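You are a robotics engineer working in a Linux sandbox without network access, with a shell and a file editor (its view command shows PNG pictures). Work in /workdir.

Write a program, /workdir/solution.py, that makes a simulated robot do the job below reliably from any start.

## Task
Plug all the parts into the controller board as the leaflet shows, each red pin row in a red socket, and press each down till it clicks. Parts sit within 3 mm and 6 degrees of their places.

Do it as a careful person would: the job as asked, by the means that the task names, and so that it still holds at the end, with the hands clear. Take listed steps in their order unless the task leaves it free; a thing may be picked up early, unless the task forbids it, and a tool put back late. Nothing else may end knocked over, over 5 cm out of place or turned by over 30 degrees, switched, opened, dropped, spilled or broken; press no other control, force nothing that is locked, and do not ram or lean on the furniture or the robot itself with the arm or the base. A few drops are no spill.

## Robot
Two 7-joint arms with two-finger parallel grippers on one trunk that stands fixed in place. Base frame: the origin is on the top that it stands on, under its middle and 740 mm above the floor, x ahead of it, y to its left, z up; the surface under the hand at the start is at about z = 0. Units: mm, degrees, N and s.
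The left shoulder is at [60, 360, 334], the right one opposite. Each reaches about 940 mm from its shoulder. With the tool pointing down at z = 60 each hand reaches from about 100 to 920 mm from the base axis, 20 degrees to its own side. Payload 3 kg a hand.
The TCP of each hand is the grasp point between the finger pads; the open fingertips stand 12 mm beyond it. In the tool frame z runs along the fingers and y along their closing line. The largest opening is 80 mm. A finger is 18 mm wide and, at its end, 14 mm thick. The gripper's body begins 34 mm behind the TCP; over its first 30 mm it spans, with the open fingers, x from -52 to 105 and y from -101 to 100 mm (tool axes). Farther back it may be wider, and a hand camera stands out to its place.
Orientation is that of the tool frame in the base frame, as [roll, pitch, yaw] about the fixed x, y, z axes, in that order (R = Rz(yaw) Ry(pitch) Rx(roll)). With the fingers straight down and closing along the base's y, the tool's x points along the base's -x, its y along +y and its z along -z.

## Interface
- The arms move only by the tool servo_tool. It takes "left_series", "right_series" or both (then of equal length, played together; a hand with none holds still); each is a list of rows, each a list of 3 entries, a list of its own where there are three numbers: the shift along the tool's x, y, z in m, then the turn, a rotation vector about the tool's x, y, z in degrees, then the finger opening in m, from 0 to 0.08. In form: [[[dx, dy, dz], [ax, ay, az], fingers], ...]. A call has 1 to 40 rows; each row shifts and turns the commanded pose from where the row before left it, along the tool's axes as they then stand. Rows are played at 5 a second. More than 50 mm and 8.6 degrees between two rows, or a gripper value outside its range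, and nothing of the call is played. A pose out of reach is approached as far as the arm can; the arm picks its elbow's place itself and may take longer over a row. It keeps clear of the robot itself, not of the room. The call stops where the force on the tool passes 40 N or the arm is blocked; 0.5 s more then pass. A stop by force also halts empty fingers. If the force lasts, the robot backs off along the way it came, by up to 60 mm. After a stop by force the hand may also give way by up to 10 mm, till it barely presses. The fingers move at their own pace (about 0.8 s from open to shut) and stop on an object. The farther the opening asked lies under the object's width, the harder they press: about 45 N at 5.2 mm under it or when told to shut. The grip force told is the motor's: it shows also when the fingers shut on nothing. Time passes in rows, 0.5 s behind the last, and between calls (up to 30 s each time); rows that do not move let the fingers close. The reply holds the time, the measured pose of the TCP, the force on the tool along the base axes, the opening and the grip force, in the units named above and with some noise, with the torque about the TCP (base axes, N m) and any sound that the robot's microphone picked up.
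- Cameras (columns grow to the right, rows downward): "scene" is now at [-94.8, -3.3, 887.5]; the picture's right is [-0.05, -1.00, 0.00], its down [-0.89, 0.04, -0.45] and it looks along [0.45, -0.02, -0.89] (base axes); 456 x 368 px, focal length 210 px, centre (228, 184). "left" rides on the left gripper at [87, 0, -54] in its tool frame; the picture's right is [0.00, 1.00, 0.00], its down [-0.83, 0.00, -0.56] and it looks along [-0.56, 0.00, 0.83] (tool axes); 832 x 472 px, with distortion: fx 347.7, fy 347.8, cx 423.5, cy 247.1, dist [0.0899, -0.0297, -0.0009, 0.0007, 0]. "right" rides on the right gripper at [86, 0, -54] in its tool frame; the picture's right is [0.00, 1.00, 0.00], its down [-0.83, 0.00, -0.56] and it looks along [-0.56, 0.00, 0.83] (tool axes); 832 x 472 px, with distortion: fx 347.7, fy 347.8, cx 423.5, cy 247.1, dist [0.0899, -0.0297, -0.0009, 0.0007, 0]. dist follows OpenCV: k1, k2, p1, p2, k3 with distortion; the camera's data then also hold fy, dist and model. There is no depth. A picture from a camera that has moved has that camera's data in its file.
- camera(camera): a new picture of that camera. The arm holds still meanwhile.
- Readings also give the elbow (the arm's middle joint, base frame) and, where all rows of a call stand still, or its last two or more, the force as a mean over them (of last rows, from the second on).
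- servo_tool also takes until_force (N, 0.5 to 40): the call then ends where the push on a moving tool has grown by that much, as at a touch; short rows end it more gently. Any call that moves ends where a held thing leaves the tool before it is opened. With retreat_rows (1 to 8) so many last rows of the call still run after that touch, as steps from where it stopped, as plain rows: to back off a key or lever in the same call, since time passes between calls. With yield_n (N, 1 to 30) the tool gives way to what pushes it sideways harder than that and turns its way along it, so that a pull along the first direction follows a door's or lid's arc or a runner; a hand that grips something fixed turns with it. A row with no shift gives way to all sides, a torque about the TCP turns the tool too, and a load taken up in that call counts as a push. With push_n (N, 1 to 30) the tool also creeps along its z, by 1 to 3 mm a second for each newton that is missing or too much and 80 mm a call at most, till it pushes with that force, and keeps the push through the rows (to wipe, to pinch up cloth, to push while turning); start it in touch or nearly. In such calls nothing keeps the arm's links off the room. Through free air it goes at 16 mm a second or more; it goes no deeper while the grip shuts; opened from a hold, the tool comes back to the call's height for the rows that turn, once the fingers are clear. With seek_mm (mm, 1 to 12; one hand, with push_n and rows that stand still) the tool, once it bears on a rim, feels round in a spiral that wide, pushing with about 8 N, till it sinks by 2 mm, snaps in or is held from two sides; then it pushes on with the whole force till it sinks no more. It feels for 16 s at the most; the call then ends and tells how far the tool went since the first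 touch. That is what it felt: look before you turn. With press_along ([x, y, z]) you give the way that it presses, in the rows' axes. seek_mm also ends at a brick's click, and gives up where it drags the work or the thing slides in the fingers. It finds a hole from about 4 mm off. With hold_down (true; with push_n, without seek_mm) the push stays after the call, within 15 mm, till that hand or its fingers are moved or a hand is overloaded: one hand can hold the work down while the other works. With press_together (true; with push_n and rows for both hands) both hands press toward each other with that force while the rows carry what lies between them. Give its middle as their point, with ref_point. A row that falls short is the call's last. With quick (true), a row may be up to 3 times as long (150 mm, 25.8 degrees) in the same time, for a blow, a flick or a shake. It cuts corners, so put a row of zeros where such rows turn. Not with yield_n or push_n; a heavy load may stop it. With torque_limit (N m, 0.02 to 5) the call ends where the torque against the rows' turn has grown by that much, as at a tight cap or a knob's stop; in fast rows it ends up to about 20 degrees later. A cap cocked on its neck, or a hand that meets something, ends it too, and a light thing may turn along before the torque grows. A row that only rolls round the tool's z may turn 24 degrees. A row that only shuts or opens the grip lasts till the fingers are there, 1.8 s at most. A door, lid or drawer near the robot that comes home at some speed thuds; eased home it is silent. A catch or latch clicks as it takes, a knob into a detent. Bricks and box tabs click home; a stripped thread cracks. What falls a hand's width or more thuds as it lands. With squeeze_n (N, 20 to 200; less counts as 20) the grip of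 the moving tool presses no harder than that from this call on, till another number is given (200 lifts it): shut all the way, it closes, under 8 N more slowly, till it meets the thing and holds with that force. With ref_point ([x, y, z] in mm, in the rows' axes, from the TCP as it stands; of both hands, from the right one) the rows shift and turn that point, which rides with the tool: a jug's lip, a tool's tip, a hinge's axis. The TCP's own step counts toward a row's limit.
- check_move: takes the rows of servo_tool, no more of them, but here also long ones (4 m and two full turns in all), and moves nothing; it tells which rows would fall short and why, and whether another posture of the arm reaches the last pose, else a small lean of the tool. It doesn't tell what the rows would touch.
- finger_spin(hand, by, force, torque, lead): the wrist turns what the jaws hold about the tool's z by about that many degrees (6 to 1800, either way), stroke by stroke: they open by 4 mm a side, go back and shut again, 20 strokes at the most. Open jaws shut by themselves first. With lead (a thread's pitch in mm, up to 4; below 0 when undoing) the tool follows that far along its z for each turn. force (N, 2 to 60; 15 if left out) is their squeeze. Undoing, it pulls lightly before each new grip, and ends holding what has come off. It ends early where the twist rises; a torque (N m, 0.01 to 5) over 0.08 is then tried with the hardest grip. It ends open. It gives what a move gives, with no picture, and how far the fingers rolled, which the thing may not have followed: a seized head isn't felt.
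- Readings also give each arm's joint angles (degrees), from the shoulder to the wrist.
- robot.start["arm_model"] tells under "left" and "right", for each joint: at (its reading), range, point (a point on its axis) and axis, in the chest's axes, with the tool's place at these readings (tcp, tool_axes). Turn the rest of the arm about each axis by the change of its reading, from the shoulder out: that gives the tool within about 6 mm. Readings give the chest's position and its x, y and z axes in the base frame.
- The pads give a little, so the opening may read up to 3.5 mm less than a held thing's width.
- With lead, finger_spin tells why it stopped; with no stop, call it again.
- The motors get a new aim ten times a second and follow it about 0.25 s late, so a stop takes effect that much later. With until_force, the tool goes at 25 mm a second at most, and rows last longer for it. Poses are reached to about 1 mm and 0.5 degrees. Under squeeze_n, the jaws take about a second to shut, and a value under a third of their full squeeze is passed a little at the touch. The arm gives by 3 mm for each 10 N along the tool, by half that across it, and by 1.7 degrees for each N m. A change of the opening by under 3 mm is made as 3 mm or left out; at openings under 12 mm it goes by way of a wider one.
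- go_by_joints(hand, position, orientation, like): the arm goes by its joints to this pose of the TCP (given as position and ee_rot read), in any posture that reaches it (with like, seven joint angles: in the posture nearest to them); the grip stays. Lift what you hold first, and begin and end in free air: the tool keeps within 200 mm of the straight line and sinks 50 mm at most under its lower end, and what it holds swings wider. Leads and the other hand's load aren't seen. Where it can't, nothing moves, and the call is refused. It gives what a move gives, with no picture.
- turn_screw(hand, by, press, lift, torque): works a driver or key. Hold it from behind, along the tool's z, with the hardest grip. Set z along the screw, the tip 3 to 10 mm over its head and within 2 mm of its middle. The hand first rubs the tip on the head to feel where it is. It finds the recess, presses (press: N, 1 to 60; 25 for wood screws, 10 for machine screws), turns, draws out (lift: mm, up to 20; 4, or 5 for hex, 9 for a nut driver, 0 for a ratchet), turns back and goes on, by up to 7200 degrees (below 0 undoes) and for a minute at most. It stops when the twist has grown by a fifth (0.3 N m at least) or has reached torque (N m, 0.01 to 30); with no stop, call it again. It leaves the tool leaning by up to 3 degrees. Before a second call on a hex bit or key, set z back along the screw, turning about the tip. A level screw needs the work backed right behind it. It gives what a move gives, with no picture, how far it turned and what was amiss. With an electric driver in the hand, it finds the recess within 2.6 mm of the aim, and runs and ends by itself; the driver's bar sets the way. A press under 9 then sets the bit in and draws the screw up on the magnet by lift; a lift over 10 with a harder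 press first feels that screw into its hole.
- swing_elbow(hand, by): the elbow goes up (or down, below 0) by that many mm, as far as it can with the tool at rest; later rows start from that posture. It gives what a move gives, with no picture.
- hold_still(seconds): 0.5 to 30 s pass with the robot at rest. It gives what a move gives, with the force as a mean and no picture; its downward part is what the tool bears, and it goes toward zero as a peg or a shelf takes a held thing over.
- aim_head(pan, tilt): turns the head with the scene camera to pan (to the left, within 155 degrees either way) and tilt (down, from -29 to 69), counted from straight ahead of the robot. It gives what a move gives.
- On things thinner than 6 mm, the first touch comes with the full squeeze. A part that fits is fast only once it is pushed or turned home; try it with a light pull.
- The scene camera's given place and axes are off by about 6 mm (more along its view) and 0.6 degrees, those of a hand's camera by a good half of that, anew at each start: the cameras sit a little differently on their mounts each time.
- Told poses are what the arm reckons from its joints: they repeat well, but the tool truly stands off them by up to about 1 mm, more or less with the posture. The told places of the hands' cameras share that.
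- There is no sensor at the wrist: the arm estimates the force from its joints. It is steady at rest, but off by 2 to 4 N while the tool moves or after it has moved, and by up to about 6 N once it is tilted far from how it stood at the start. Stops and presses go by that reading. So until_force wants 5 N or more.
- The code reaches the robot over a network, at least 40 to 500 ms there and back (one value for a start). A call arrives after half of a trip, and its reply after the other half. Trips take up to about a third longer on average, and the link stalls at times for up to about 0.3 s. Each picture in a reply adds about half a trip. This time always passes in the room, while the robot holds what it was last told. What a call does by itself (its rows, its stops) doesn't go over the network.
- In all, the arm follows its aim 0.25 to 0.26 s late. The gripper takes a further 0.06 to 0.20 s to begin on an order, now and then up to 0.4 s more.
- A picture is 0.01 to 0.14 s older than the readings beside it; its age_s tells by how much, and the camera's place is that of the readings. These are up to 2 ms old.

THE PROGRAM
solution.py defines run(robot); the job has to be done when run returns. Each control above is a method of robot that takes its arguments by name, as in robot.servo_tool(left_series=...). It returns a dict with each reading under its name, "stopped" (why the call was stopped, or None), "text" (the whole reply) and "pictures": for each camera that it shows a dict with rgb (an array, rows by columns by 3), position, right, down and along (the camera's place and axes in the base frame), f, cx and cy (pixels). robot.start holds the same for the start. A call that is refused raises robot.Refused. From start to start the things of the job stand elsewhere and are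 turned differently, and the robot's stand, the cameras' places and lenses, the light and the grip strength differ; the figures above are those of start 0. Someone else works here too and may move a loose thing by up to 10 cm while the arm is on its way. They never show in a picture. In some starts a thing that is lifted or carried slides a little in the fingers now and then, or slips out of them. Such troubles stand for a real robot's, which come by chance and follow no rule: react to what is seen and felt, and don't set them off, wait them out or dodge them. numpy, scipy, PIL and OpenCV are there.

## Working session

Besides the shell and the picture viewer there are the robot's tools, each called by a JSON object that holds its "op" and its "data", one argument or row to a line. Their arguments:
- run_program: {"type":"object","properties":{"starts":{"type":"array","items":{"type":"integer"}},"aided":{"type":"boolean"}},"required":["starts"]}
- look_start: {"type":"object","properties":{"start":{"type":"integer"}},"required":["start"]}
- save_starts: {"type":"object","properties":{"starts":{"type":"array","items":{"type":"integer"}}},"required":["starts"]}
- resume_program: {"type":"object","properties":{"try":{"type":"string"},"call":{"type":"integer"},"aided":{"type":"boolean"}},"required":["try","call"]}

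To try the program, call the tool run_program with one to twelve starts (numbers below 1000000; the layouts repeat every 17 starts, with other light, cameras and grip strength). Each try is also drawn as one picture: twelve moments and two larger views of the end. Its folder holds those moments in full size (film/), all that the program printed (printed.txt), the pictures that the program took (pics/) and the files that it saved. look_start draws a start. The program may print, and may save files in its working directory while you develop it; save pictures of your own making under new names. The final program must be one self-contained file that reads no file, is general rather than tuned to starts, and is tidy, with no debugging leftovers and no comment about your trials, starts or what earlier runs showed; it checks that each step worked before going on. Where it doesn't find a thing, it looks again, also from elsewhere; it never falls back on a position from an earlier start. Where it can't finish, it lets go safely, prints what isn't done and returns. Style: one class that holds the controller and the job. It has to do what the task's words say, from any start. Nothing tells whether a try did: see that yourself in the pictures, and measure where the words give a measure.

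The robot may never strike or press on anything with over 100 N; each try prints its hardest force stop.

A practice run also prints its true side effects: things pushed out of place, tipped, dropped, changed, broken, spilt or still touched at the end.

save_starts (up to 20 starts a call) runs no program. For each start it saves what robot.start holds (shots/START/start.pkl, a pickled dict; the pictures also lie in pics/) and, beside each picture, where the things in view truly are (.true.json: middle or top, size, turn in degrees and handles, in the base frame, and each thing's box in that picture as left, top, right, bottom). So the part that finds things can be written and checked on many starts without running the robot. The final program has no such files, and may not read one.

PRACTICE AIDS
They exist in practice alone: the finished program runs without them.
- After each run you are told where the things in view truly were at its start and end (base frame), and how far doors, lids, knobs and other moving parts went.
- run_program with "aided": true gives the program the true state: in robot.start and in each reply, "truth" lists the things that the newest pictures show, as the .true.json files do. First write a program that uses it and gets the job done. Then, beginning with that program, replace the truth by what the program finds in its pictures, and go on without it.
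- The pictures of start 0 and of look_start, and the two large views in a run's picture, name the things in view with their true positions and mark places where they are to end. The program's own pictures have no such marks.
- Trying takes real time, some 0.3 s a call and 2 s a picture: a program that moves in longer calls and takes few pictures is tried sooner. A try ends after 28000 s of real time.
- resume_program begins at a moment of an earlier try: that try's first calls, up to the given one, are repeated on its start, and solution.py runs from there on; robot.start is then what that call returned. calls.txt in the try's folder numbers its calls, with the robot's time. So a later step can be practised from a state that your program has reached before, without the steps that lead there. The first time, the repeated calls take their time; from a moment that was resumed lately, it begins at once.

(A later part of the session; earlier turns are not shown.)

```bash
cd /workdir; cat src/e_grips.py src/f_motion.py
```

```text
# ---------------------------------------------------------------------------------------------
# Choosing grips. Seven numbers make a grip: which pair of the part's faces, the angle of approach,
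# the fingertips' place on the face, the air on each side of it, and two angles of skew.
# ---------------------------------------------------------------------------------------------
HOPELESS = 11.0


def faces(kind):
    """The pairs of opposite faces that the fingers can close on, from either side."""
    if kind.faces is None:
        solid, found = kind.hull[:kind.solid], []
        spots = np.arange(80)[:, None] * [0.7548777, 0.5698403] % 1 * 2 - 1
        for axis in (0, 1, 2)[:2 + (kind is KNOB)]:
            half, across = solid[:, 4, axis], np.delete(np.eye(3), axis, 0)
            points = (solid[:, 3:4] + spots @ across * solid[:, 4:]).reshape(-1, 3)
            for k in np.nonzero((half < 35) & [(np.abs(half[:k] - half[k]) > 0.6).all() for k in range(len(half))])[0]:
                areas = 4 * solid[:, 4].prod(1) / half * (np.abs(half - half[k]) < 0.6)
                wider = np.array([placed(shift(z=1000 * (h < half[k] + 0.6)), b[None])[0] for h, b in zip(half, solid)])
                for y in (np.eye(3)[axis], -np.eye(3)[axis]):
                    frame = pose(np.stack([np.cross(y, -across[1]), y, -across[1]], -1), solid[k, 3])
                    found.append((frame, 2 * half[k], np.abs(across @ solid[k, 4]), points,
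                                  np.repeat(areas / len(spots), len(spots)), wider))
        kind.faces = [np.array(column) for column in zip(*found)]
    return kind.faces


def crowding(gaps):
    """What it costs to leave only such gaps (mm)."""
    return 2 * np.logaddexp(0, (1.5 - gaps) / 0.35) + 0.8 * np.exp(-np.maximum(gaps, 0) / 3)


def swept(width, opening):
    """The room that a hand takes as it comes in open and then shuts."""
    coming = hand_boxes(opening)
    return np.concatenate([coming[..., :6, :, :], placed(shift(z=-17), coming[..., :2, :, :]),
                           hand_boxes(width)[..., :4, :, :], swollen(coming[..., 6:, :, :], 1)], -3)


def grips_of(kind, numbers):
    """Grips (n, 7) as poses of the tool in the part's frame, with a cost for how poorly they hold."""
    frame, width, _, points, areas, wider = (column[numbers[:, 0].astype(int)] for column in faces(kind))
    _, lean, across, along, air, skew_x, skew_z = numbers.T
    reach = shift(across, 0, along) @ pose(turn("y", lean)) @ shift(z=-TIP)
    grips = Record(tool=frame @ reach, coming=frame @ pose(turn("x", skew_x) @ turn("z", skew_z)) @ reach,
                   width=width, opening=np.clip(width + 2 * air, 15, 80))
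    x, _, z = np.moveaxis(carry(inverse(grips.tool), points), -1, 0)
    touch = areas * np.clip((np.minimum(9 - np.abs(x), 8.75 - np.abs(z - 3.25)) - 0.6) / 1.6, 0, 1) + 1e-5
    mean = lambda values: (values * touch).sum(1) / touch.sum(1)
    grips.touch = np.einsum("np,npk->nk", touch, points) / touch.sum(1, keepdims=True)
    grips.wobble = 1 / (mean(x * x + z * z) - mean(x) ** 2 - mean(z) ** 2 + 0.3)
    grips.boxes = swept(width, grips.opening)
    grips.cost = 8 / touch.sum(1) + 1.5 * grips.wobble + (skew_x ** 2 + skew_z ** 2) / 220 + (air / 16) ** 2
    grips.cost += crowding(box_gaps(placed(grips.tool, grips.boxes[:, 8:10]), wider, 6).min(1))
    grips.cost += crowding(box_gaps(placed(grips.coming, np.delete(grips.boxes, np.s_[8:12], 1)), kind.hull, 6).min(1) - 1)
    return grips


def hindrance(tools, grips, cost, obstacles):
    """A cost plus that of the obstacles round the tools. Callers raise these a little, as floors may be close."""
    hopeful = cost + grips.cost < 2 * HOPELESS
    boxes = placed(tools[hopeful], grips.boxes[hopeful])
    cost[hopeful] += crowding(box_gaps(boxes, obstacles, 7).min(-1))
    return cost


def picking(T, obstacles):
    """The cost of grips for lifting a part that lies at T."""
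    def cost(grips):
        tools = shift(z=2) @ T @ grips.coming
        return hindrance(tools, grips, (angle(tools[:, :3, 2], -UP) / 38) ** 4, obstacles)
    return cost


def seating(seats, obstacles):
    """The cost of grips for pressing a part into the best of its seats."""
    def cost(grips):
        lever = np.linalg.norm(grips.touch[:, :2], axis=1)
        strain = (angle(grips.tool[:, :3, 2], -UP) / 22) ** 2 + (lever / 6) ** 2 + 4 * grips.wobble
        return np.min([hindrance(seat @ grips.tool, grips, strain.copy(), obstacles) for seat in shift(z=1.6) @ seats], 0)
    return cost


def passing(first, second):
    """The cost of having both grips on a part at once."""
    return crowding(box_gaps(placed(first.tool, first.boxes), placed(second.tool, second.boxes), 8).min(-1) - 0.8)


def plan_grips(kind, demands, random, held=None):
    """Chains of grips, each passed on to the next and each judged by its list of costs; the best come first."""
    def own_cost(numbers, costs):
        grips = grips_of(kind, numbers)
        return grips, grips.cost + sum(cost(grips) for cost in costs)

    def chain_cost(chains):
        grips, costs = zip(*(own_cost(chains[:, k], costs) for k, costs in enumerate(demands)))
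        links = [held] * (held is not None) + list(grips)
        return sum(costs) + sum(passing(a, b) for a, b in zip(links, links[1:]))

    columns, count = [], 3000
    for costs in demands:
        face = random.integers(len(faces(kind)[0]), size=count)
        place = random.uniform(-1, 1, (count, 2)) * np.minimum(faces(kind)[2][face] + 4, (14, 99))
        numbers = np.column_stack([face, random.uniform(-180, 180, count), place, random.uniform(3, 6, count),
                                   random.normal(0, 16, (count, 2)) * (random.random((count, 1)) < 0.25)])
        cost = own_cost(numbers, costs)[1]
        if cost.min() > 4 * HOPELESS:
            return []
        columns.append(random.choice(numbers[np.argsort(cost)[:np.clip((cost < 14).sum(), 60, 400)]], count))
    chains = np.stack(columns, 1)[:1000 * (len(demands) + (held is not None))]
    chains = chains[np.argsort(chain_cost(chains))]
    styles = np.unique(np.round(chains[..., :2] / [1, 60]).reshape(len(chains), -1), axis=0, return_index=True)[1]
    chains = chains[np.sort(styles)[:40]]
    for k in range(12):
        steps = random.normal(size=(len(chains), 20) + chains.shape[1:]) * [0, 12, 2.5, 2.5, 1.5, 6, 6] * 0.84 ** k
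        trials = chains[:, None] + steps * (random.random(steps.shape) < 0.7 / len(demands) ** 0.5)
        trials[:, 0], trials[:, 1::2, :, 5:] = chains, chains[:, None, :, 5:] * 0.7
        costs = chain_cost(trials.reshape((-1,) + chains.shape[1:])).reshape(trials.shape[:2])
        order = np.argsort(costs.min(1))[:max(36 - 4 * k, 10)]
        chains, costs = trials[order, costs.argmin(1)[order]], costs.min(1)[order]
    single = lambda grips, k: Record(**{name: values[k] for name, values in vars(grips).items()})
    return [Record(cost=cost, grips=[single(grips_of(kind, chain), k) for k in range(len(chain))])
            for chain, cost in zip(chains, costs) if cost < HOPELESS]
HANDS = ("left", "right")
OTHER = {"left": "right", "right": "left"}
SIDE = {"left": 1, "right": -1}


class Assembler:
    """Drives the two arms and plugs the kit's parts into the controller board."""

    def __init__(self, robot):
        self.robot = robot
        self.reading = robot.start
        self.arms = {hand: read_arm(robot.start, hand) for hand in HANDS}
        self.aim = {hand: self.tool(hand) for hand in HANDS}
        self.asked = {hand: robot.start[hand + "_width"] for hand in HANDS}
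        self.held = dict.fromkeys(HANDS)
        self.lens = {hand: read_lens(robot.start["pictures"][hand]) for hand in HANDS}
        self.mount = {hand: inverse(self.tool(hand)) @ told_pose(robot.start["pictures"][hand]) for hand in HANDS}
        self.mount_error = {hand: np.eye(4) for hand in HANDS}
        self.board = self.mat = self.leaflet = None
        self.clutter = np.zeros((0, 5, 3))
        self.parts = []
        self.random = np.random.default_rng(0)

    # ----- readings and plain moves -----

    def tool(self, hand):
        rot = Rotation.from_euler("xyz", self.reading[hand + "_ee_rot"], degrees=True).as_matrix()
        return pose(rot, self.reading[hand + "_position"])

    def joints(self, hand):
        return np.array(self.reading[hand + "_joint angles"], float)

    def width(self, hand):
        return self.reading[hand + "_width"]

    def glide(self, hand, *stations, pace=25.0, rest=0, **options):
        """Lead the tool in straight lines through the poses; tells whether it got there unstopped."""
        rows, here, fingers = [], self.aim[hand], float(np.clip(self.asked[hand], 0, 80)) / 1000
        for there in stations:
            way, spin = there[:3, 3] - here[:3, 3], untwist(inverse(here) @ there)[3:]
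            count = int(max(np.linalg.norm(way) / pace, np.degrees(np.linalg.norm(spin)) / 7)) + 1
            for _ in range(count):
                step = here[:3, :3].T @ way / count
                rows.append([(step / 1000).tolist(), np.degrees(spin / count).tolist(), fingers])
                here = here @ twist(np.r_[step, spin / count])
        rows += [[[0, 0, 0], [0, 0, 0], fingers]] * rest
        for first in range(0, len(rows), 40):
            self.reading = self.robot.servo_tool(**{hand + "_series": rows[first:first + 40]}, **options)
            if self.reading["stopped"]:
                self.aim[hand] = self.tool(hand)
                return False
        arrived = apart(self.tool(hand), here)[0] < 5 and "push_n" not in options
        self.aim[hand] = here if arrived else self.tool(hand)
        return arrived

    def settle(self, hand, goal, within=0.25):
        """Small moves until the reading, not just the command, stands at the goal."""
        for _ in range(3):
            off, turned = apart(self.tool(hand), goal)
            if off < within and turned < 2 * within:
                return
            self.glide(hand, self.aim[hand] @ inverse(self.tool(hand)) @ goal, pace=10, rest=1)

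    def fingers(self, hand, opening, **options):
        self.asked[hand] = opening
        self.glide(hand, rest=1, **options)

    def swing(self, hand, q):
        """One move by the joints to a posture."""
        goal = arm_shape(self.arms[hand], q[None])[0][0]
        try:
            self.reading = self.robot.go_by_joints(
                hand=hand, position=goal[:3, 3].tolist(), like=q.tolist(),
                orientation=Rotation.from_matrix(goal[:3, :3]).as_euler("xyz", degrees=True).tolist())
        except self.robot.Refused:
            return False
        arrived = not self.reading["stopped"] and apart(self.tool(hand), goal)[0] < 5
        self.aim[hand] = goal if arrived else self.tool(hand)
        return arrived

    # ----- room to move -----

    def load(self, hand, opening=None):
        """The boxes that ride with a tool, in its frame."""
        boxes = hand_boxes(self.width(hand) if opening is None else opening)
        part = self.held[hand]
        return boxes if part is None else np.vstack([boxes, placed(part.grip, part.kind.hull)])

    def room(self, hand, q, load, scenery, other=None):
        """The least gap (mm) that each of the postures q (n, 7) leaves; other: that arm's posture."""
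        tools, balls = arm_shape(self.arms[hand], q)
        boxes = placed(tools, load)
        own = [0, 1, 2, 3, 6, 7]
        gaps = [box_gaps(boxes, np.vstack([scenery, self.stand()])),
                (point_gaps(balls[:, 2:], scenery).min(-1) - ARM_RADII[2:]) / 2,
                point_gaps(balls[:, 8:], self.stand()).min(-1) - ARM_RADII[8:],
                point_gaps(balls[:, own], boxes).min(-1) - ARM_RADII[own]]
        if other is not None:
            other_tool, other_balls = arm_shape(self.arms[OTHER[hand]], np.atleast_2d(other))
            other_boxes = placed(other_tool, self.load(OTHER[hand]))
            spans = np.linalg.norm(balls[:, :, None] - other_balls[:, None], axis=-1)
            gaps += [box_gaps(boxes, other_boxes), (spans - ARM_RADII).min(-1) - ARM_RADII,
                     point_gaps(balls, other_boxes).min(-1) - ARM_RADII,
                     point_gaps(other_balls, boxes).min(-1) - ARM_RADII]
        return np.min([g.min(-1) for g in gaps], 0)

    def stand(self):
        """The arms' feet and the head's mast."""
        boxes = [box((12, 0, 60), (120, 120, 120)), box((-10, 0, 450), (60, 60, 900), turn("y", -6))]
        for arm in self.arms.values():
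            x, y, z = arm.shoulder
            boxes += [box((x - 42, y, 25), (230, 190, 50)), box((x, y, z / 2), (130, 130, z)),
                      box((x, y, z - 60), (125, 125, 120), turn("z", 45))]
        return np.array(boxes)

    def postures(self, hand, tools, load, scenery, gap=8.0, other=None, near=None):
        """The best posture for each tool pose, and its cost (infinite where there is none)."""
        arm = self.arms[hand]
        q, index = solve_arm(arm, tools)
        near = self.joints(hand) if near is None else near
        cost = awkwardness(arm, q) + np.abs(q - near).max(-1) / 45
        best, least = np.zeros((len(tools), 7)), np.full(len(tools), np.inf)
        for _ in range(4):
            order = np.lexsort((cost, index))
            tried = order[np.unique(index[order], return_index=True)[1]]
            tried = tried[np.isfinite(cost[tried])]
            if not len(tried):
                break
            free = self.room(hand, q[tried], load, scenery, other) >= gap
            best[index[tried[free]]], least[index[tried[free]]] = q[tried[free]], cost[tried[free]]
            last = np.zeros((len(tools), 7))
            last[index[tried]] = q[tried]
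            cost[np.isfinite(least[index]) | (np.abs(q - last[index]).max(-1) < 15)] = np.inf
        return best, least

    def route(self, hand, goal, other, start=None):
        """Postures to pass on the way to the goal, so that each swing between them is clear."""
        arm, load, scenery = self.arms[hand], self.load(hand), self.scenery()
        start = self.joints(hand) if start is None else start

        def clear(a, b):
            share = np.linspace(0, 1, int(np.abs(b - a).max() / 2) + 4)[:, None]
            q = a + share * (b - a)
            at = arm_shape(arm, q)[0][:, :3, 3]
            if (np.linalg.norm(at - at[0] - share * (at[-1] - at[0]), axis=1).max() > 170
                    or at[:, 2].min() < min(at[0, 2], at[-1, 2]) - 40):
                return False
            gaps = self.room(hand, q, load, scenery, other)
            ends = np.linalg.norm(at - at[[0, -1], None], axis=-1) * 0.15 + gaps[[0, -1], None] - 2
            return (gaps >= np.minimum(ends.min(0), 14)).all()

        if clear(start, goal):
            return [goal]
        nodes = [start, goal]
        for end in (start, goal):
            T = arm_shape(arm, end[None])[0][0]
            for away in (shift(z=60) @ T, shift(z=150) @ T, shift(-40, 0, 260) @ T, T @ shift(z=-70),
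                         shift(0, 120 * SIDE[hand], 80) @ T):
                path = follow(arm, end, away)
                nodes += [] if path is None else [path[-1]]
            nodes.append(np.r_[self.rest_posture(hand)[:6], end[6]])
        nodes.append((start + goal) / 2)
        blocked, passed = set(), set()
        for attempt in range(3):
            q = np.array(nodes)
            free = self.room(hand, q, load, scenery, other) > 5
            free[:2] = True
            times = np.abs(q[:, None] - q).max(-1) / 45 + 1.2
            while True:
                graph = times * (free[:, None] & free)
                for a, b in blocked:
                    graph[a, b] = graph[b, a] = 0
                before = dijkstra(graph, indices=0, return_predecessors=True)[1]
                if before[1] < 0 or len(blocked) > 120 * (attempt + 1):
                    break
                chain = [1]
                while chain[0]:
                    chain.insert(0, before[chain[0]])
                for leg in zip(chain, chain[1:]):
                    if leg not in passed:
                        (passed if clear(*q[list(leg)]) else blocked).add(leg)
                        if leg in blocked:
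                            break
                else:
                    return list(q[chain[1:]])
            share = self.random.random((25, 1))
            extra = start + share * (goal - start) + self.random.normal(0, 25, (25, 7)) - [0, 20, 0, 0, 0, 0, 0]
            nodes += list(np.clip(extra, arm.range[:, 0] + 12, arm.range[:, 1] - 12))
        return None

    def rest_posture(self, hand):
        """Drawn back over the arm's own side, with the wrist's roll left as it is."""
        return np.array([-12, -42, 0, 150, 0, 72, self.joints(hand)[6].clip(-170, 90)])

    def travel(self, hand, goal, other_stays=False):
        """Take the arm to a posture, after sending the other arm out of the way if need be."""
        other = OTHER[hand]
        if np.abs(goal - self.joints(hand)).max() < 0.3:
            return True
        for last_try in (False, True):
            fits = self.room(hand, goal[None], self.load(hand), self.scenery(), self.joints(other))[0] > 5
            way = self.route(hand, goal, self.joints(other)) if fits or last_try or other_stays else None
            if way is not None and all(self.swing(hand, q) for q in way):
                return True
            if last_try or other_stays:
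                return False
            self.travel(other, self.rest_posture(other), other_stays=True)
```

```bash
cd /workdir; cat src/g_look.py src/h_stock.py dev.py rp.py ed.py build.py e5.py
```

```text
    # ----- looking -----

    def ground(self):
        """The boxes that a loose part can lie on."""
        return np.vstack([placed(self.mat, np.vstack([TABLE.boxes, TRAY.boxes])), placed(self.board, BOARD_HULL)])

    def lying(self, without=None):
        """The parts that are in no hand."""
        return [part for part in self.parts if part.pose is not None and part is not without]

    def scenery(self, without=None):
        """The boxes that the arms have to keep off."""
        if self.mat is None:
            return UNKNOWN_ROOM
        return np.vstack([self.ground(), placed(self.mat, FENCES), placed(self.leaflet, LEAFLET.boxes), self.clutter,
                          *[placed(part.pose, part.kind.hull) for part in self.lying(without)]])

    def around(self, without=None, board=True):
        """What is known to be in the pictures, as one shape."""
        things = [(self.mat, TABLE), (self.mat, TRAY),
                  (np.eye(4), shaped(np.vstack([placed(self.leaflet, swollen(LEAFLET.boxes, 3)), self.clutter])))]
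        things += [(part.pose, shaped(swollen(part.kind.hull, 1))) for part in self.lying(without)]
        return joined(*things, *[(self.board, BOARD)] * board)

    def look(self, hand):
        """A picture from a hand's camera, with the parts of the robot that may hide things in it."""
        picture, other = self.robot.camera(camera=hand)["pictures"][hand], OTHER[hand]
        camera = told_pose(picture) @ self.mount_error[hand]
        tool = camera @ inverse(self.mount[hand])
        balls = arm_shape(self.arms[other], self.joints(other)[None])[1][0]
        robot = np.vstack([placed(tool, swollen(hand_boxes(self.width(hand))[:6], 1)),
                           placed(self.tool(other), swollen(hand_boxes(self.width(other)), 1.5)),
                           [box(ball, [1.8 * radius] * 3) for ball, radius in zip(balls, ARM_RADII)],
                           swollen(self.stand(), 6)])
        return Record(lens=self.lens[hand], image=picture["rgb"].astype(np.float32) / 255, pose=camera, tool=tool,
                      hand=hand, robot=shaped(robot))

    def look_at(self, hand, target, distance, heading, pitch, leeway=20):
        """Take the camera to where it looks at a point along about this heading and downward pitch."""
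        ways = grid(np.arange(-leeway, leeway + 1, 20), (0, 10, 20), (-30, 0, 30), (0, 25, 60))
        rot = (turn("z", heading + ways[:, 0]) @ turn("y", np.minimum(pitch + ways[:, 1], 90) - 90)
               @ LOOKING_DOWN @ turn("z", ways[:, 2]))
        cameras = pose(rot, target - rot[..., 2] * (distance + ways[:, 3:]))
        q, cost = self.postures(hand, cameras @ inverse(self.mount[hand]), self.load(hand), self.scenery(), gap=12)
        cost += np.abs(ways) @ [0.6 / leeway ** 0.7, 0.12, 0.05, 0.1]
        for k in np.argsort(cost)[:2]:
            if cost[k] < 25 and self.travel(hand, q[k]):
                return self.look(hand)
        return None

    # ----- getting to know the work place -----

    def find_kit(self, views):
        """Find the mat with the board on it, and the leaflet behind it, in pictures from high up."""
        shape = joined((np.eye(4), TRAY), (np.eye(4), shaped(BOARD.boxes[:2], BOARD.colour[:2])))
        patches = [whole_picture(view, TABLE) for view in views]
        places = grid(range(180, 600, 30), range(-360, 361, 30), range(-170, 0, 10))
        T = pose(turn("z", places[:, 2]), places * [1, 1, 0])
        T = climb(shape, patches, T[np.argsort(-rate(shape, patches, T, 12))[:6]], (15, 15, 0), (0, 0, 4),
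                  (8, 8, 4, 4, 2, 2, 2))[0]
        if judge(shape, patches, T).mean < 0.8:
            return False
        self.mat = self.board = T
        self.find_leaflet(views)
        return True

    def find_leaflet(self, views):
        """Find the line behind the mat where the bare table ends and the leaflet begins."""
        places = grid(range(-150, 151, 20), range(134, 330, 8), range(-16, 17, 4))
        T = self.mat @ pose(turn("z", places[:, 2]), places * [1, 1, 0])
        patches = [whole_picture(view, joined((self.mat, TABLE), (self.mat, TRAY))) for view in views]
        T = T[np.argsort(-rate(LEAFLET_FOOT, patches, T, 4))[:6]]
        self.leaflet = climb(LEAFLET_FOOT, patches, T, (8, 5, 0), (0, 0, 2), (3, 3, 1.5, 1.5, 1, 1))[0]

    def sight_board(self, view, turns=(0,)):
        """The pose of the bare board as one picture shows it, or None."""
        patches = cuts([view], corners(placed(self.board, BOARD.boxes)), 20, self.around(board=False))
        found = []
        for T in self.board @ pose(turn("z", np.array(turns))):
            T = climb(BOARD, patches, np.array([T] * 3), (5, 5, 3), (0.2, 0.2, 1), (3, 3, 1.5, 1.5, 0.7, 0.7))[0]
            found.append(judge(BOARD, patches, align(BOARD, patches, T, 50, 50, smears=(2, 2, 1, 1, 0.5, 0.5, 0, 0))))
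        found = max(found, key=lambda one: one.score)
        return found.pose if found.mean > 1.2 and found.seen > 0.5 else None

    def sight_pads(self, views, mount, opening):
        """Where the camera sees the point between its hand's open pads, given about how it is mounted."""
        shape, hidden = finger_pads(opening), placed(shift(y=opening / 2), PAD_COVERS)
        hidden = shaped(np.vstack([hidden, placed(HALF_TURNS[1], hidden)]))
        patches = [cut(Record(lens=view.lens, image=view.image, pose=mount, robot=hidden), corners(shape.boxes), 6,
                       NOTHING) for view in views]
        return (inverse(mount) @ align(shape, patches, np.eye(4), 20, 1e-3, smears=(3, 2, 2, 1, 1, 0.5, 0, 0)))[:3, 3]

    def calibrate(self, hand):
        """Learn how a camera truly sits on its hand, from the board and the hand's own pads."""
        views, cameras, boards = [], [], []
        for heading, pitch in ((0, 75), (-90, 55), (-170, 75), (-45, 65), (45, 70)):
            view = self.look_at(hand, carry(self.board, PCB * UP), 230, heading * SIDE[hand], pitch)
            board = view and self.sight_board(view, (0,) if boards else (0, 180))
            if board is not None:
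                self.board = upright(board)
                views.append(view)
                cameras.append(view.pose)
                boards.append(inverse(view.pose) @ board @ shift(z=PCB))
            if len(views) == 3:
                break
        else:
            return []
        board_at = lambda x: self.board @ twist([*x[6:9], 0, 0, x[9]])

        def misfit(x, pads):
            error = twist(x[:6])
            off = untwist(inverse(board_at(x) @ shift(z=PCB)) @ np.array(cameras) @ error @ np.array(boards))
            return np.r_[(off / np.repeat([0.5, 0.002], 3)).ravel(), x[:6] / np.repeat([3, 0.006], 3),
                         board_at(x)[2, 3] / 2, carry(self.mount[hand] @ error, pads).ravel() / 0.3]

        x = least_squares(misfit, np.zeros(10), loss="soft_l1", x_scale="jac", args=(np.zeros((0, 3)),)).x
        pads = self.sight_pads(views, self.mount[hand] @ twist(x[:6]), self.width(hand))
        x = least_squares(misfit, x, loss="soft_l1", x_scale="jac", args=(pads,)).x
        self.mount_error[hand], self.board = twist(x[:6]), board_at(x)
        self.mount[hand] = self.mount[hand] @ self.mount_error[hand]
        for view in views:
            view.pose = view.pose @ self.mount_error[hand]
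        return views

    def survey(self, hand, places):
        """Pictures straight down on places given in the mat's frame."""
        views = [self.look_at(hand, carry(self.mat, (x, y, MAT)), 280, heading, 85, 40) for x, y, heading in places]
        return [view for view in views if view]

    def get_bearings(self):
        """Find the kit, calibrate the cameras on it, and take pictures of all that lies round it."""
        for hand in HANDS:
            self.asked[hand] = 80
            self.glide(hand, shift(z=max(350 - self.tool(hand)[2, 3], 1)) @ self.tool(hand))
        overviews = []
        for x, y in ((330, 190), (430, 260), (260, 130)):
            overviews += [self.look_at(hand, np.array([x, y * SIDE[hand], 0]), 480, 0, 85) for hand in HANDS]
            if self.find_kit([view for view in overviews if view]):
                break
        else:
            return []
        near, wide, boards = [], [], []
        for hand in HANDS:
            self.travel(OTHER[hand], self.rest_posture(OTHER[hand]))
            views, side = self.calibrate(hand), SIDE[hand]
            if not views:
                return []
            boards.append(self.board)
            near += views
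            wide += self.survey(hand, [(-250 * side, -90, -60 * side), (-230 * side, 90, 0)])
        self.board = boards[0] @ twist(untwist(inverse(boards[0]) @ boards[1]) / 2)
        self.mat = self.board @ pose(turn("z", 180 * (self.board[1, 0] * self.mat[1, 0] < 0)))
        patches = [whole_picture(view, shaped(placed(self.board, BOARD.boxes[:2]))) for view in wide]
        self.mat = align(TRAY, patches, self.mat, (20, 20, 0.01), (0.01, 0.01, 10), smears=(2, 1, 1, 0))
        self.find_leaflet(wide)
        return near + wide
    # ----- finding the parts -----

    def missing(self):
        """The kinds of which fewer parts are known than the leaflet asks for, once for each lacking part."""
        return [kind for kind in KINDS for _ in range(sum(step[0] is kind for step in STEPS)
                                                      - sum(part.kind is kind for part in self.parts))]

    def top_view(self, views):
        """Points a little over the ground, 2 mm apart, and how much each colour stands out there."""
        xs, ys = np.arange(-540, 541, 2), np.arange(-320, 321, 2)
        points = carry(self.mat, grid(xs, ys, [0]))
        on_mat = (np.abs(grid(xs, ys)) < TRAY.size[:2] / 2).all(1)
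        points[on_mat, 2] = floor_heights(points[on_mat, :2], self.ground()[:8])
        points[:, 2] += 7
        total, weights, around = np.zeros((len(COLOUR), len(points)), np.float32), 1e-6, self.around()
        for view in views:
            patch = whole_picture(view, around)
            v, u, seen = sighted(patch, points)
            weight = seen * (200 / np.linalg.norm(points - view.pose[:3, 3], axis=1)).astype(np.float32) ** 2
            total += np.maximum(evidence(patch, range(len(COLOUR)))[:, v, u], 0) * weight
            weights = weights + weight
        total *= point_gaps(points, np.vstack([self.stand(), self.clutter])).min(1) > 14
        colours = (total / weights).reshape(-1, len(xs), len(ys))
        thick = cv2.morphologyEx(colours.max(0), cv2.MORPH_OPEN, np.ones((3, 3), np.uint8))
        return points.reshape(len(xs), len(ys), 3), np.minimum(colours, thick)

    def note_clutter(self, points, colours):
        """Whatever stands out and is broader than any part is something to keep off."""
        foreign = (blur(colours[COLOUR["foreign"]], 1) > 1.8).astype(np.uint8)
        disc = cv2.getStructuringElement(cv2.MORPH_ELLIPSE, (27, 27))
        broad = cv2.morphologyEx(foreign, cv2.MORPH_OPEN, disc)
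        for _ in range(15):
            broad = cv2.dilate(broad, None) & foreign
        cells = points[5::10, 5::10][blur(broad.astype(np.float32), 3)[5::10, 5::10] > 0.3]
        self.clutter = np.array([box((x, y, 20), (26, 26, 40), self.mat[:3, :3]) for x, y, _ in cells]).reshape(-1, 5, 3)

    def patches_at(self, views, spot, kind, without=None, count=3):
        """The clearest few pictures of the place where a part may be."""
        room, around, found = corners(box(spot, [0.8 * np.linalg.norm(kind.shape.size)] * 3)), self.around(without), []
        for view in sorted(views, key=lambda view: np.linalg.norm(view.pose[:3, 3] - spot)):
            patch = cut(view, room, 3, around) if len(found) < count else None
            if patch and sighted(patch, spot + 4 * UP + grid((-6, 0, 6), (-6, 0, 6), [0]))[2].mean() > 0.6:
                found.append(patch)
        return found

    def take_stock(self, views, first=False):
        """Add the missing parts that the pictures show, the surest first."""
        tried = {}
        for least, spill in ((22, 0.35), (14, 0.7), (9, 1.5)):
            if not self.missing():
                break
            points, colours = self.top_view(views)
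            if first and not tried:
                self.note_clutter(points, colours)
                points, colours = self.top_view(views)
            offers = []
            for kind in [kind for kind in KINDS if kind in self.missing()]:
                heat = blur(colours[kind.shape.palette].max(0) + colours[kind.shape.colour[0]], kind.shape.size.max() / 10)
                for _ in range(self.missing().count(kind) + 2):
                    peak = np.unravel_index(heat.argmax(), heat.shape)
                    if heat[peak] < 0.4:
                        break
                    heat[np.linalg.norm(points - points[peak], axis=-1) < 0.8 * kind.shape.size.max()] = 0
                    if (kind.name, peak) not in tried:
                        patches = self.patches_at(views, points[peak], kind)
                        tried[kind.name, peak] = patches and search(kind, patches, points[peak], self.ground())
                    offers += [(kind, tried[kind.name, peak])] if tried[kind.name, peak] else []
            for kind, found in sorted(offers, key=lambda offer: -offer[1].edges - offer[1].score / 60):
                others = np.vstack([NOTHING.boxes, *[placed(part.pose, part.kind.hull) for part in self.lying()]])
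                if (kind in self.missing() and found.edges > least and found.spill < min(spill, found.mean + 0.4)
                        and box_gaps(placed(found.pose, kind.hull), others).min() > -2):
                    self.parts.append(Record(kind=kind, pose=found.pose, grip=None, step=None, seen=found))
# dev wrapper appended to the build: records the replies, traces methods, saves snapshots
import pickle, time, traceback, copy, os
class Recorder:
    def __init__(s,robot):
        s.robot=robot; s.start=robot.start; s.Refused=robot.Refused; s.n=0; s.out=open('calls.pkl','wb'); s.dbg=open('dbg.txt','w'); s.t=0
        s.put('start',{},robot.start)
    def put(s,name,kw,r):
        if isinstance(r,dict):
            r=dict(r); r['pictures']={c:{k:v for k,v in p.items() if k!='rgb'} for c,p in r.get('pictures',{}).items()}; s.t=r.get('time',s.t)
        pickle.dump((name,kw,r),s.out); s.out.flush()
    def __getattr__(s,name):
        def call(**kw):
            s.n+=1
            try: r=getattr(s.robot,name)(**kw)
            except s.Refused as e: s.put(name,kw,str(e)); s.note('REFUSED',name,str(e)[:200]); raise
            s.put(name,kw,r); t=r.get('text','')
            if r.get('stopped') or 'heard' in t: s.note('  !',name,str(r.get('stopped'))[:150],t[t.find('heard'):][:30] if 'heard' in t else '')
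            return r
        return call
    def note(s,*a): print(f'{s.n:4d} {s.t:6.1f}',*a,file=s.dbg,flush=True)
def brief(v):
    if isinstance(v,np.ndarray):
        if v.shape==(4,4): return '<%s z%s y%.0f>'%(np.round(v[:3,3],1).tolist(),np.round(v[:3,2],2).tolist(),np.degrees(np.arctan2(v[1,0],v[0,0])))
        return str(np.round(v,1).tolist()) if v.size<8 else 'arr%s'%(v.shape,)
    if isinstance(v,Record):
        d=vars(v)
        if 'kind' in d: return d['kind'].name
        if 'name' in d: return d['name']
        if 'image' in d: return 'view'
        return '{'+' '.join(f'{k}={brief(x)}' for k,x in d.items())+'}'
    if isinstance(v,(list,tuple)): return '['+' '.join(brief(x) for x in v[:6])+']'
    if isinstance(v,(float,np.floating)): return f'{v:.2f}'
    return str(v)
QUIET={'tool','joints','width','load','room','stand','postures','rest_posture','ground','lying','scenery','around','glide','settle','swing','look','route','force','fingers','travel','socket','where','look_at','clearance','reachable','seated','spoiled','push'}
def traced(name,f):
    def g(s,*a,**k):
        R=s.robot; t=time.process_time(); R.depth=R.__dict__.get('depth',0)+1
        if name in SNAP and R.__dict__.get('snap',True):
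            pickle.dump((R.n,name,{k_:v for k_,v in vars(s).items() if k_ not in('robot','lens','views')},{h:s.lens[h].light for h in HANDS},a,k),open(f'snap_{R.n:04d}.pkl','wb'))
        try: r=f(s,*a,**k)
        finally: R.depth-=1
        if name not in QUIET or (name in('travel','look_at') and not r): R.note(' '*R.depth+name,*[brief(x) for x in a],'->',brief(r),f'({time.process_time()-t:.1f})')
        return r
    return g
SNAP={'fit'}
for _n,_f in list(vars(Assembler).items()):
    if callable(_f) and not _n.startswith('_') and _n not in QUIET-{'travel','look_at'}: setattr(Assembler,_n,traced(_n,_f))
# replay helpers: load(src) gives the solution's namespace; Replay feeds recorded replies
import pickle,glob,sys,os,numpy as np,cv2
cv2.setNumThreads(1)
def calls(run):
    f=open(run+'/calls.pkl','rb'); out=[]
    while True:
        try: out.append(pickle.load(f))
        except Exception: return out
_files={}
def picfile(run,n,c):
    if n==0: return f'{run}/pics/000_{c}.png'
    if run not in _files:
        F=sorted([f for f in glob.glob(run+'/pics/*.png') if not os.path.basename(f).startswith('000')],key=lambda f:int(os.path.basename(f).split('_')[0]))
        N=[k for k,x in enumerate(calls(run)) if x[0]=='camera']; _files[run]=dict(zip(N,F[-len(N):]))
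    return _files[run][n]
def with_rgb(run,n,r):
    r=dict(r); r['pictures']={c:{**p,'rgb':cv2.imread(picfile(run,n,c))[...,::-1].copy()} for c,p in r.get('pictures',{}).items()}
    return r
class Replay:
    class Refused(Exception): pass
    class Done(Exception): pass
    def __init__(s,run,n=0,stop=10**9):
        s.run=os.path.abspath(run); s.C=calls(run); s.n=n; s.stop=stop; s.start=with_rgb(s.run,0,s.C[0][2])
    def __getattr__(s,name):
        def call(**kw):
            s.n+=1
            if s.n>=min(len(s.C),s.stop+1): raise s.Done()
            nm,k,r=s.C[s.n]
            if nm!=name: raise s.Done(f'diverged at {s.n}: {nm} vs {name}')
            if isinstance(r,str): raise s.Refused(r)
            return with_rgb(s.run,s.n,r)
        return call
def mont(ims,n):
    ims=list(ims)
    while len(ims)%n: ims.append(ims[0]*0)
    return np.vstack([np.hstack(ims[i:i+n]) for i in range(0,len(ims),n)])
def source(): return ''.join(open(p).read()+'\n\n' for p in sorted(glob.glob('/workdir/src/[a-y]_*.py')))
def view_at(s,R,n):
    "the view of picture call n for assembler s"
    k=n
    while 'left_position' not in R.C[k][2]: k-=1
    s.reading=R.C[k][2]; R.n=n-1; s.robot=R
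    return s.look(R.C[n][1]['camera'])
def show(v,shape,T,around,size=200,edges=True,border=3):
    g=sys.modules['__main__'].__dict__; cut,corners,placed,draw=(g[k] for k in('cut','corners','placed','draw'))
    p=cut(v,corners(placed(T,shape.boxes)),border,around,fine=4)
    if p is None: return np.zeros((size,size,3),np.uint8)
    d,f=draw(p,placed(T,shape.boxes)); lab=np.where((f>=0)&(d<p.hidden),shape.group[f//3]*3+f%3+1,0).astype(np.float32)
    n=max(p.image.shape[:2]); z=size/n; im=cv2.resize(p.image,None,fx=z,fy=z,interpolation=cv2.INTER_CUBIC); lab=cv2.resize(lab,im.shape[1::-1],interpolation=cv2.INTER_NEAREST)
    e=(np.diff(lab,axis=0)[:,1:]!=0)|(np.diff(lab,axis=1)[1:]!=0); w=im[:-1,:-1]
    if edges: w[e]=w[e]*.5+np.array([0,.5,.5])
    out=np.zeros((size,size,3),np.float32); out[:im.shape[0],:im.shape[1]]=im[::-1,::-1][:size,:size]
    return (np.clip(out,0,1)**.75*255).astype(np.uint8)[...,::-1].copy()
def cached(S):
    g=sys.modules['__main__'].__dict__; D=pickle.load(open(f'/workdir/cache/{S}.pkl','rb')); R=Replay('/workdir/'+D['run']); s=g['Assembler'](R); vars(s).update(D['state'])
    for h in s.lens: s.lens[h].light=D['light'][h]
    for v in D['views']: v.image=v.image.astype(np.float32)/255; v.lens=s.lens[v.hand]
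    return s,D['views'],D['truth']
def sub(f,a,b):
    f=f if '/' in f or f.endswith('.py') else __import__('glob').glob(f'/workdir/src/{f}_*.py')[0]
    s=open(f).read(); assert s.count(a)==1,(f,a,s.count(a)); open(f,'w').write(s.replace(a,b))
import sys
parts=sys.argv[1:]
src=''
for p in parts:
    src+=open(p).read().rstrip('\n')+'\n\n\n'
open('solution.py','w').write(src.rstrip('\n')+'\n')
compile(src,'solution.py','exec')
def run(robot):
    R=Recorder(robot); s=Assembler(R); V=s.get_bearings()
    print(len(V),s.reading['time'])
```

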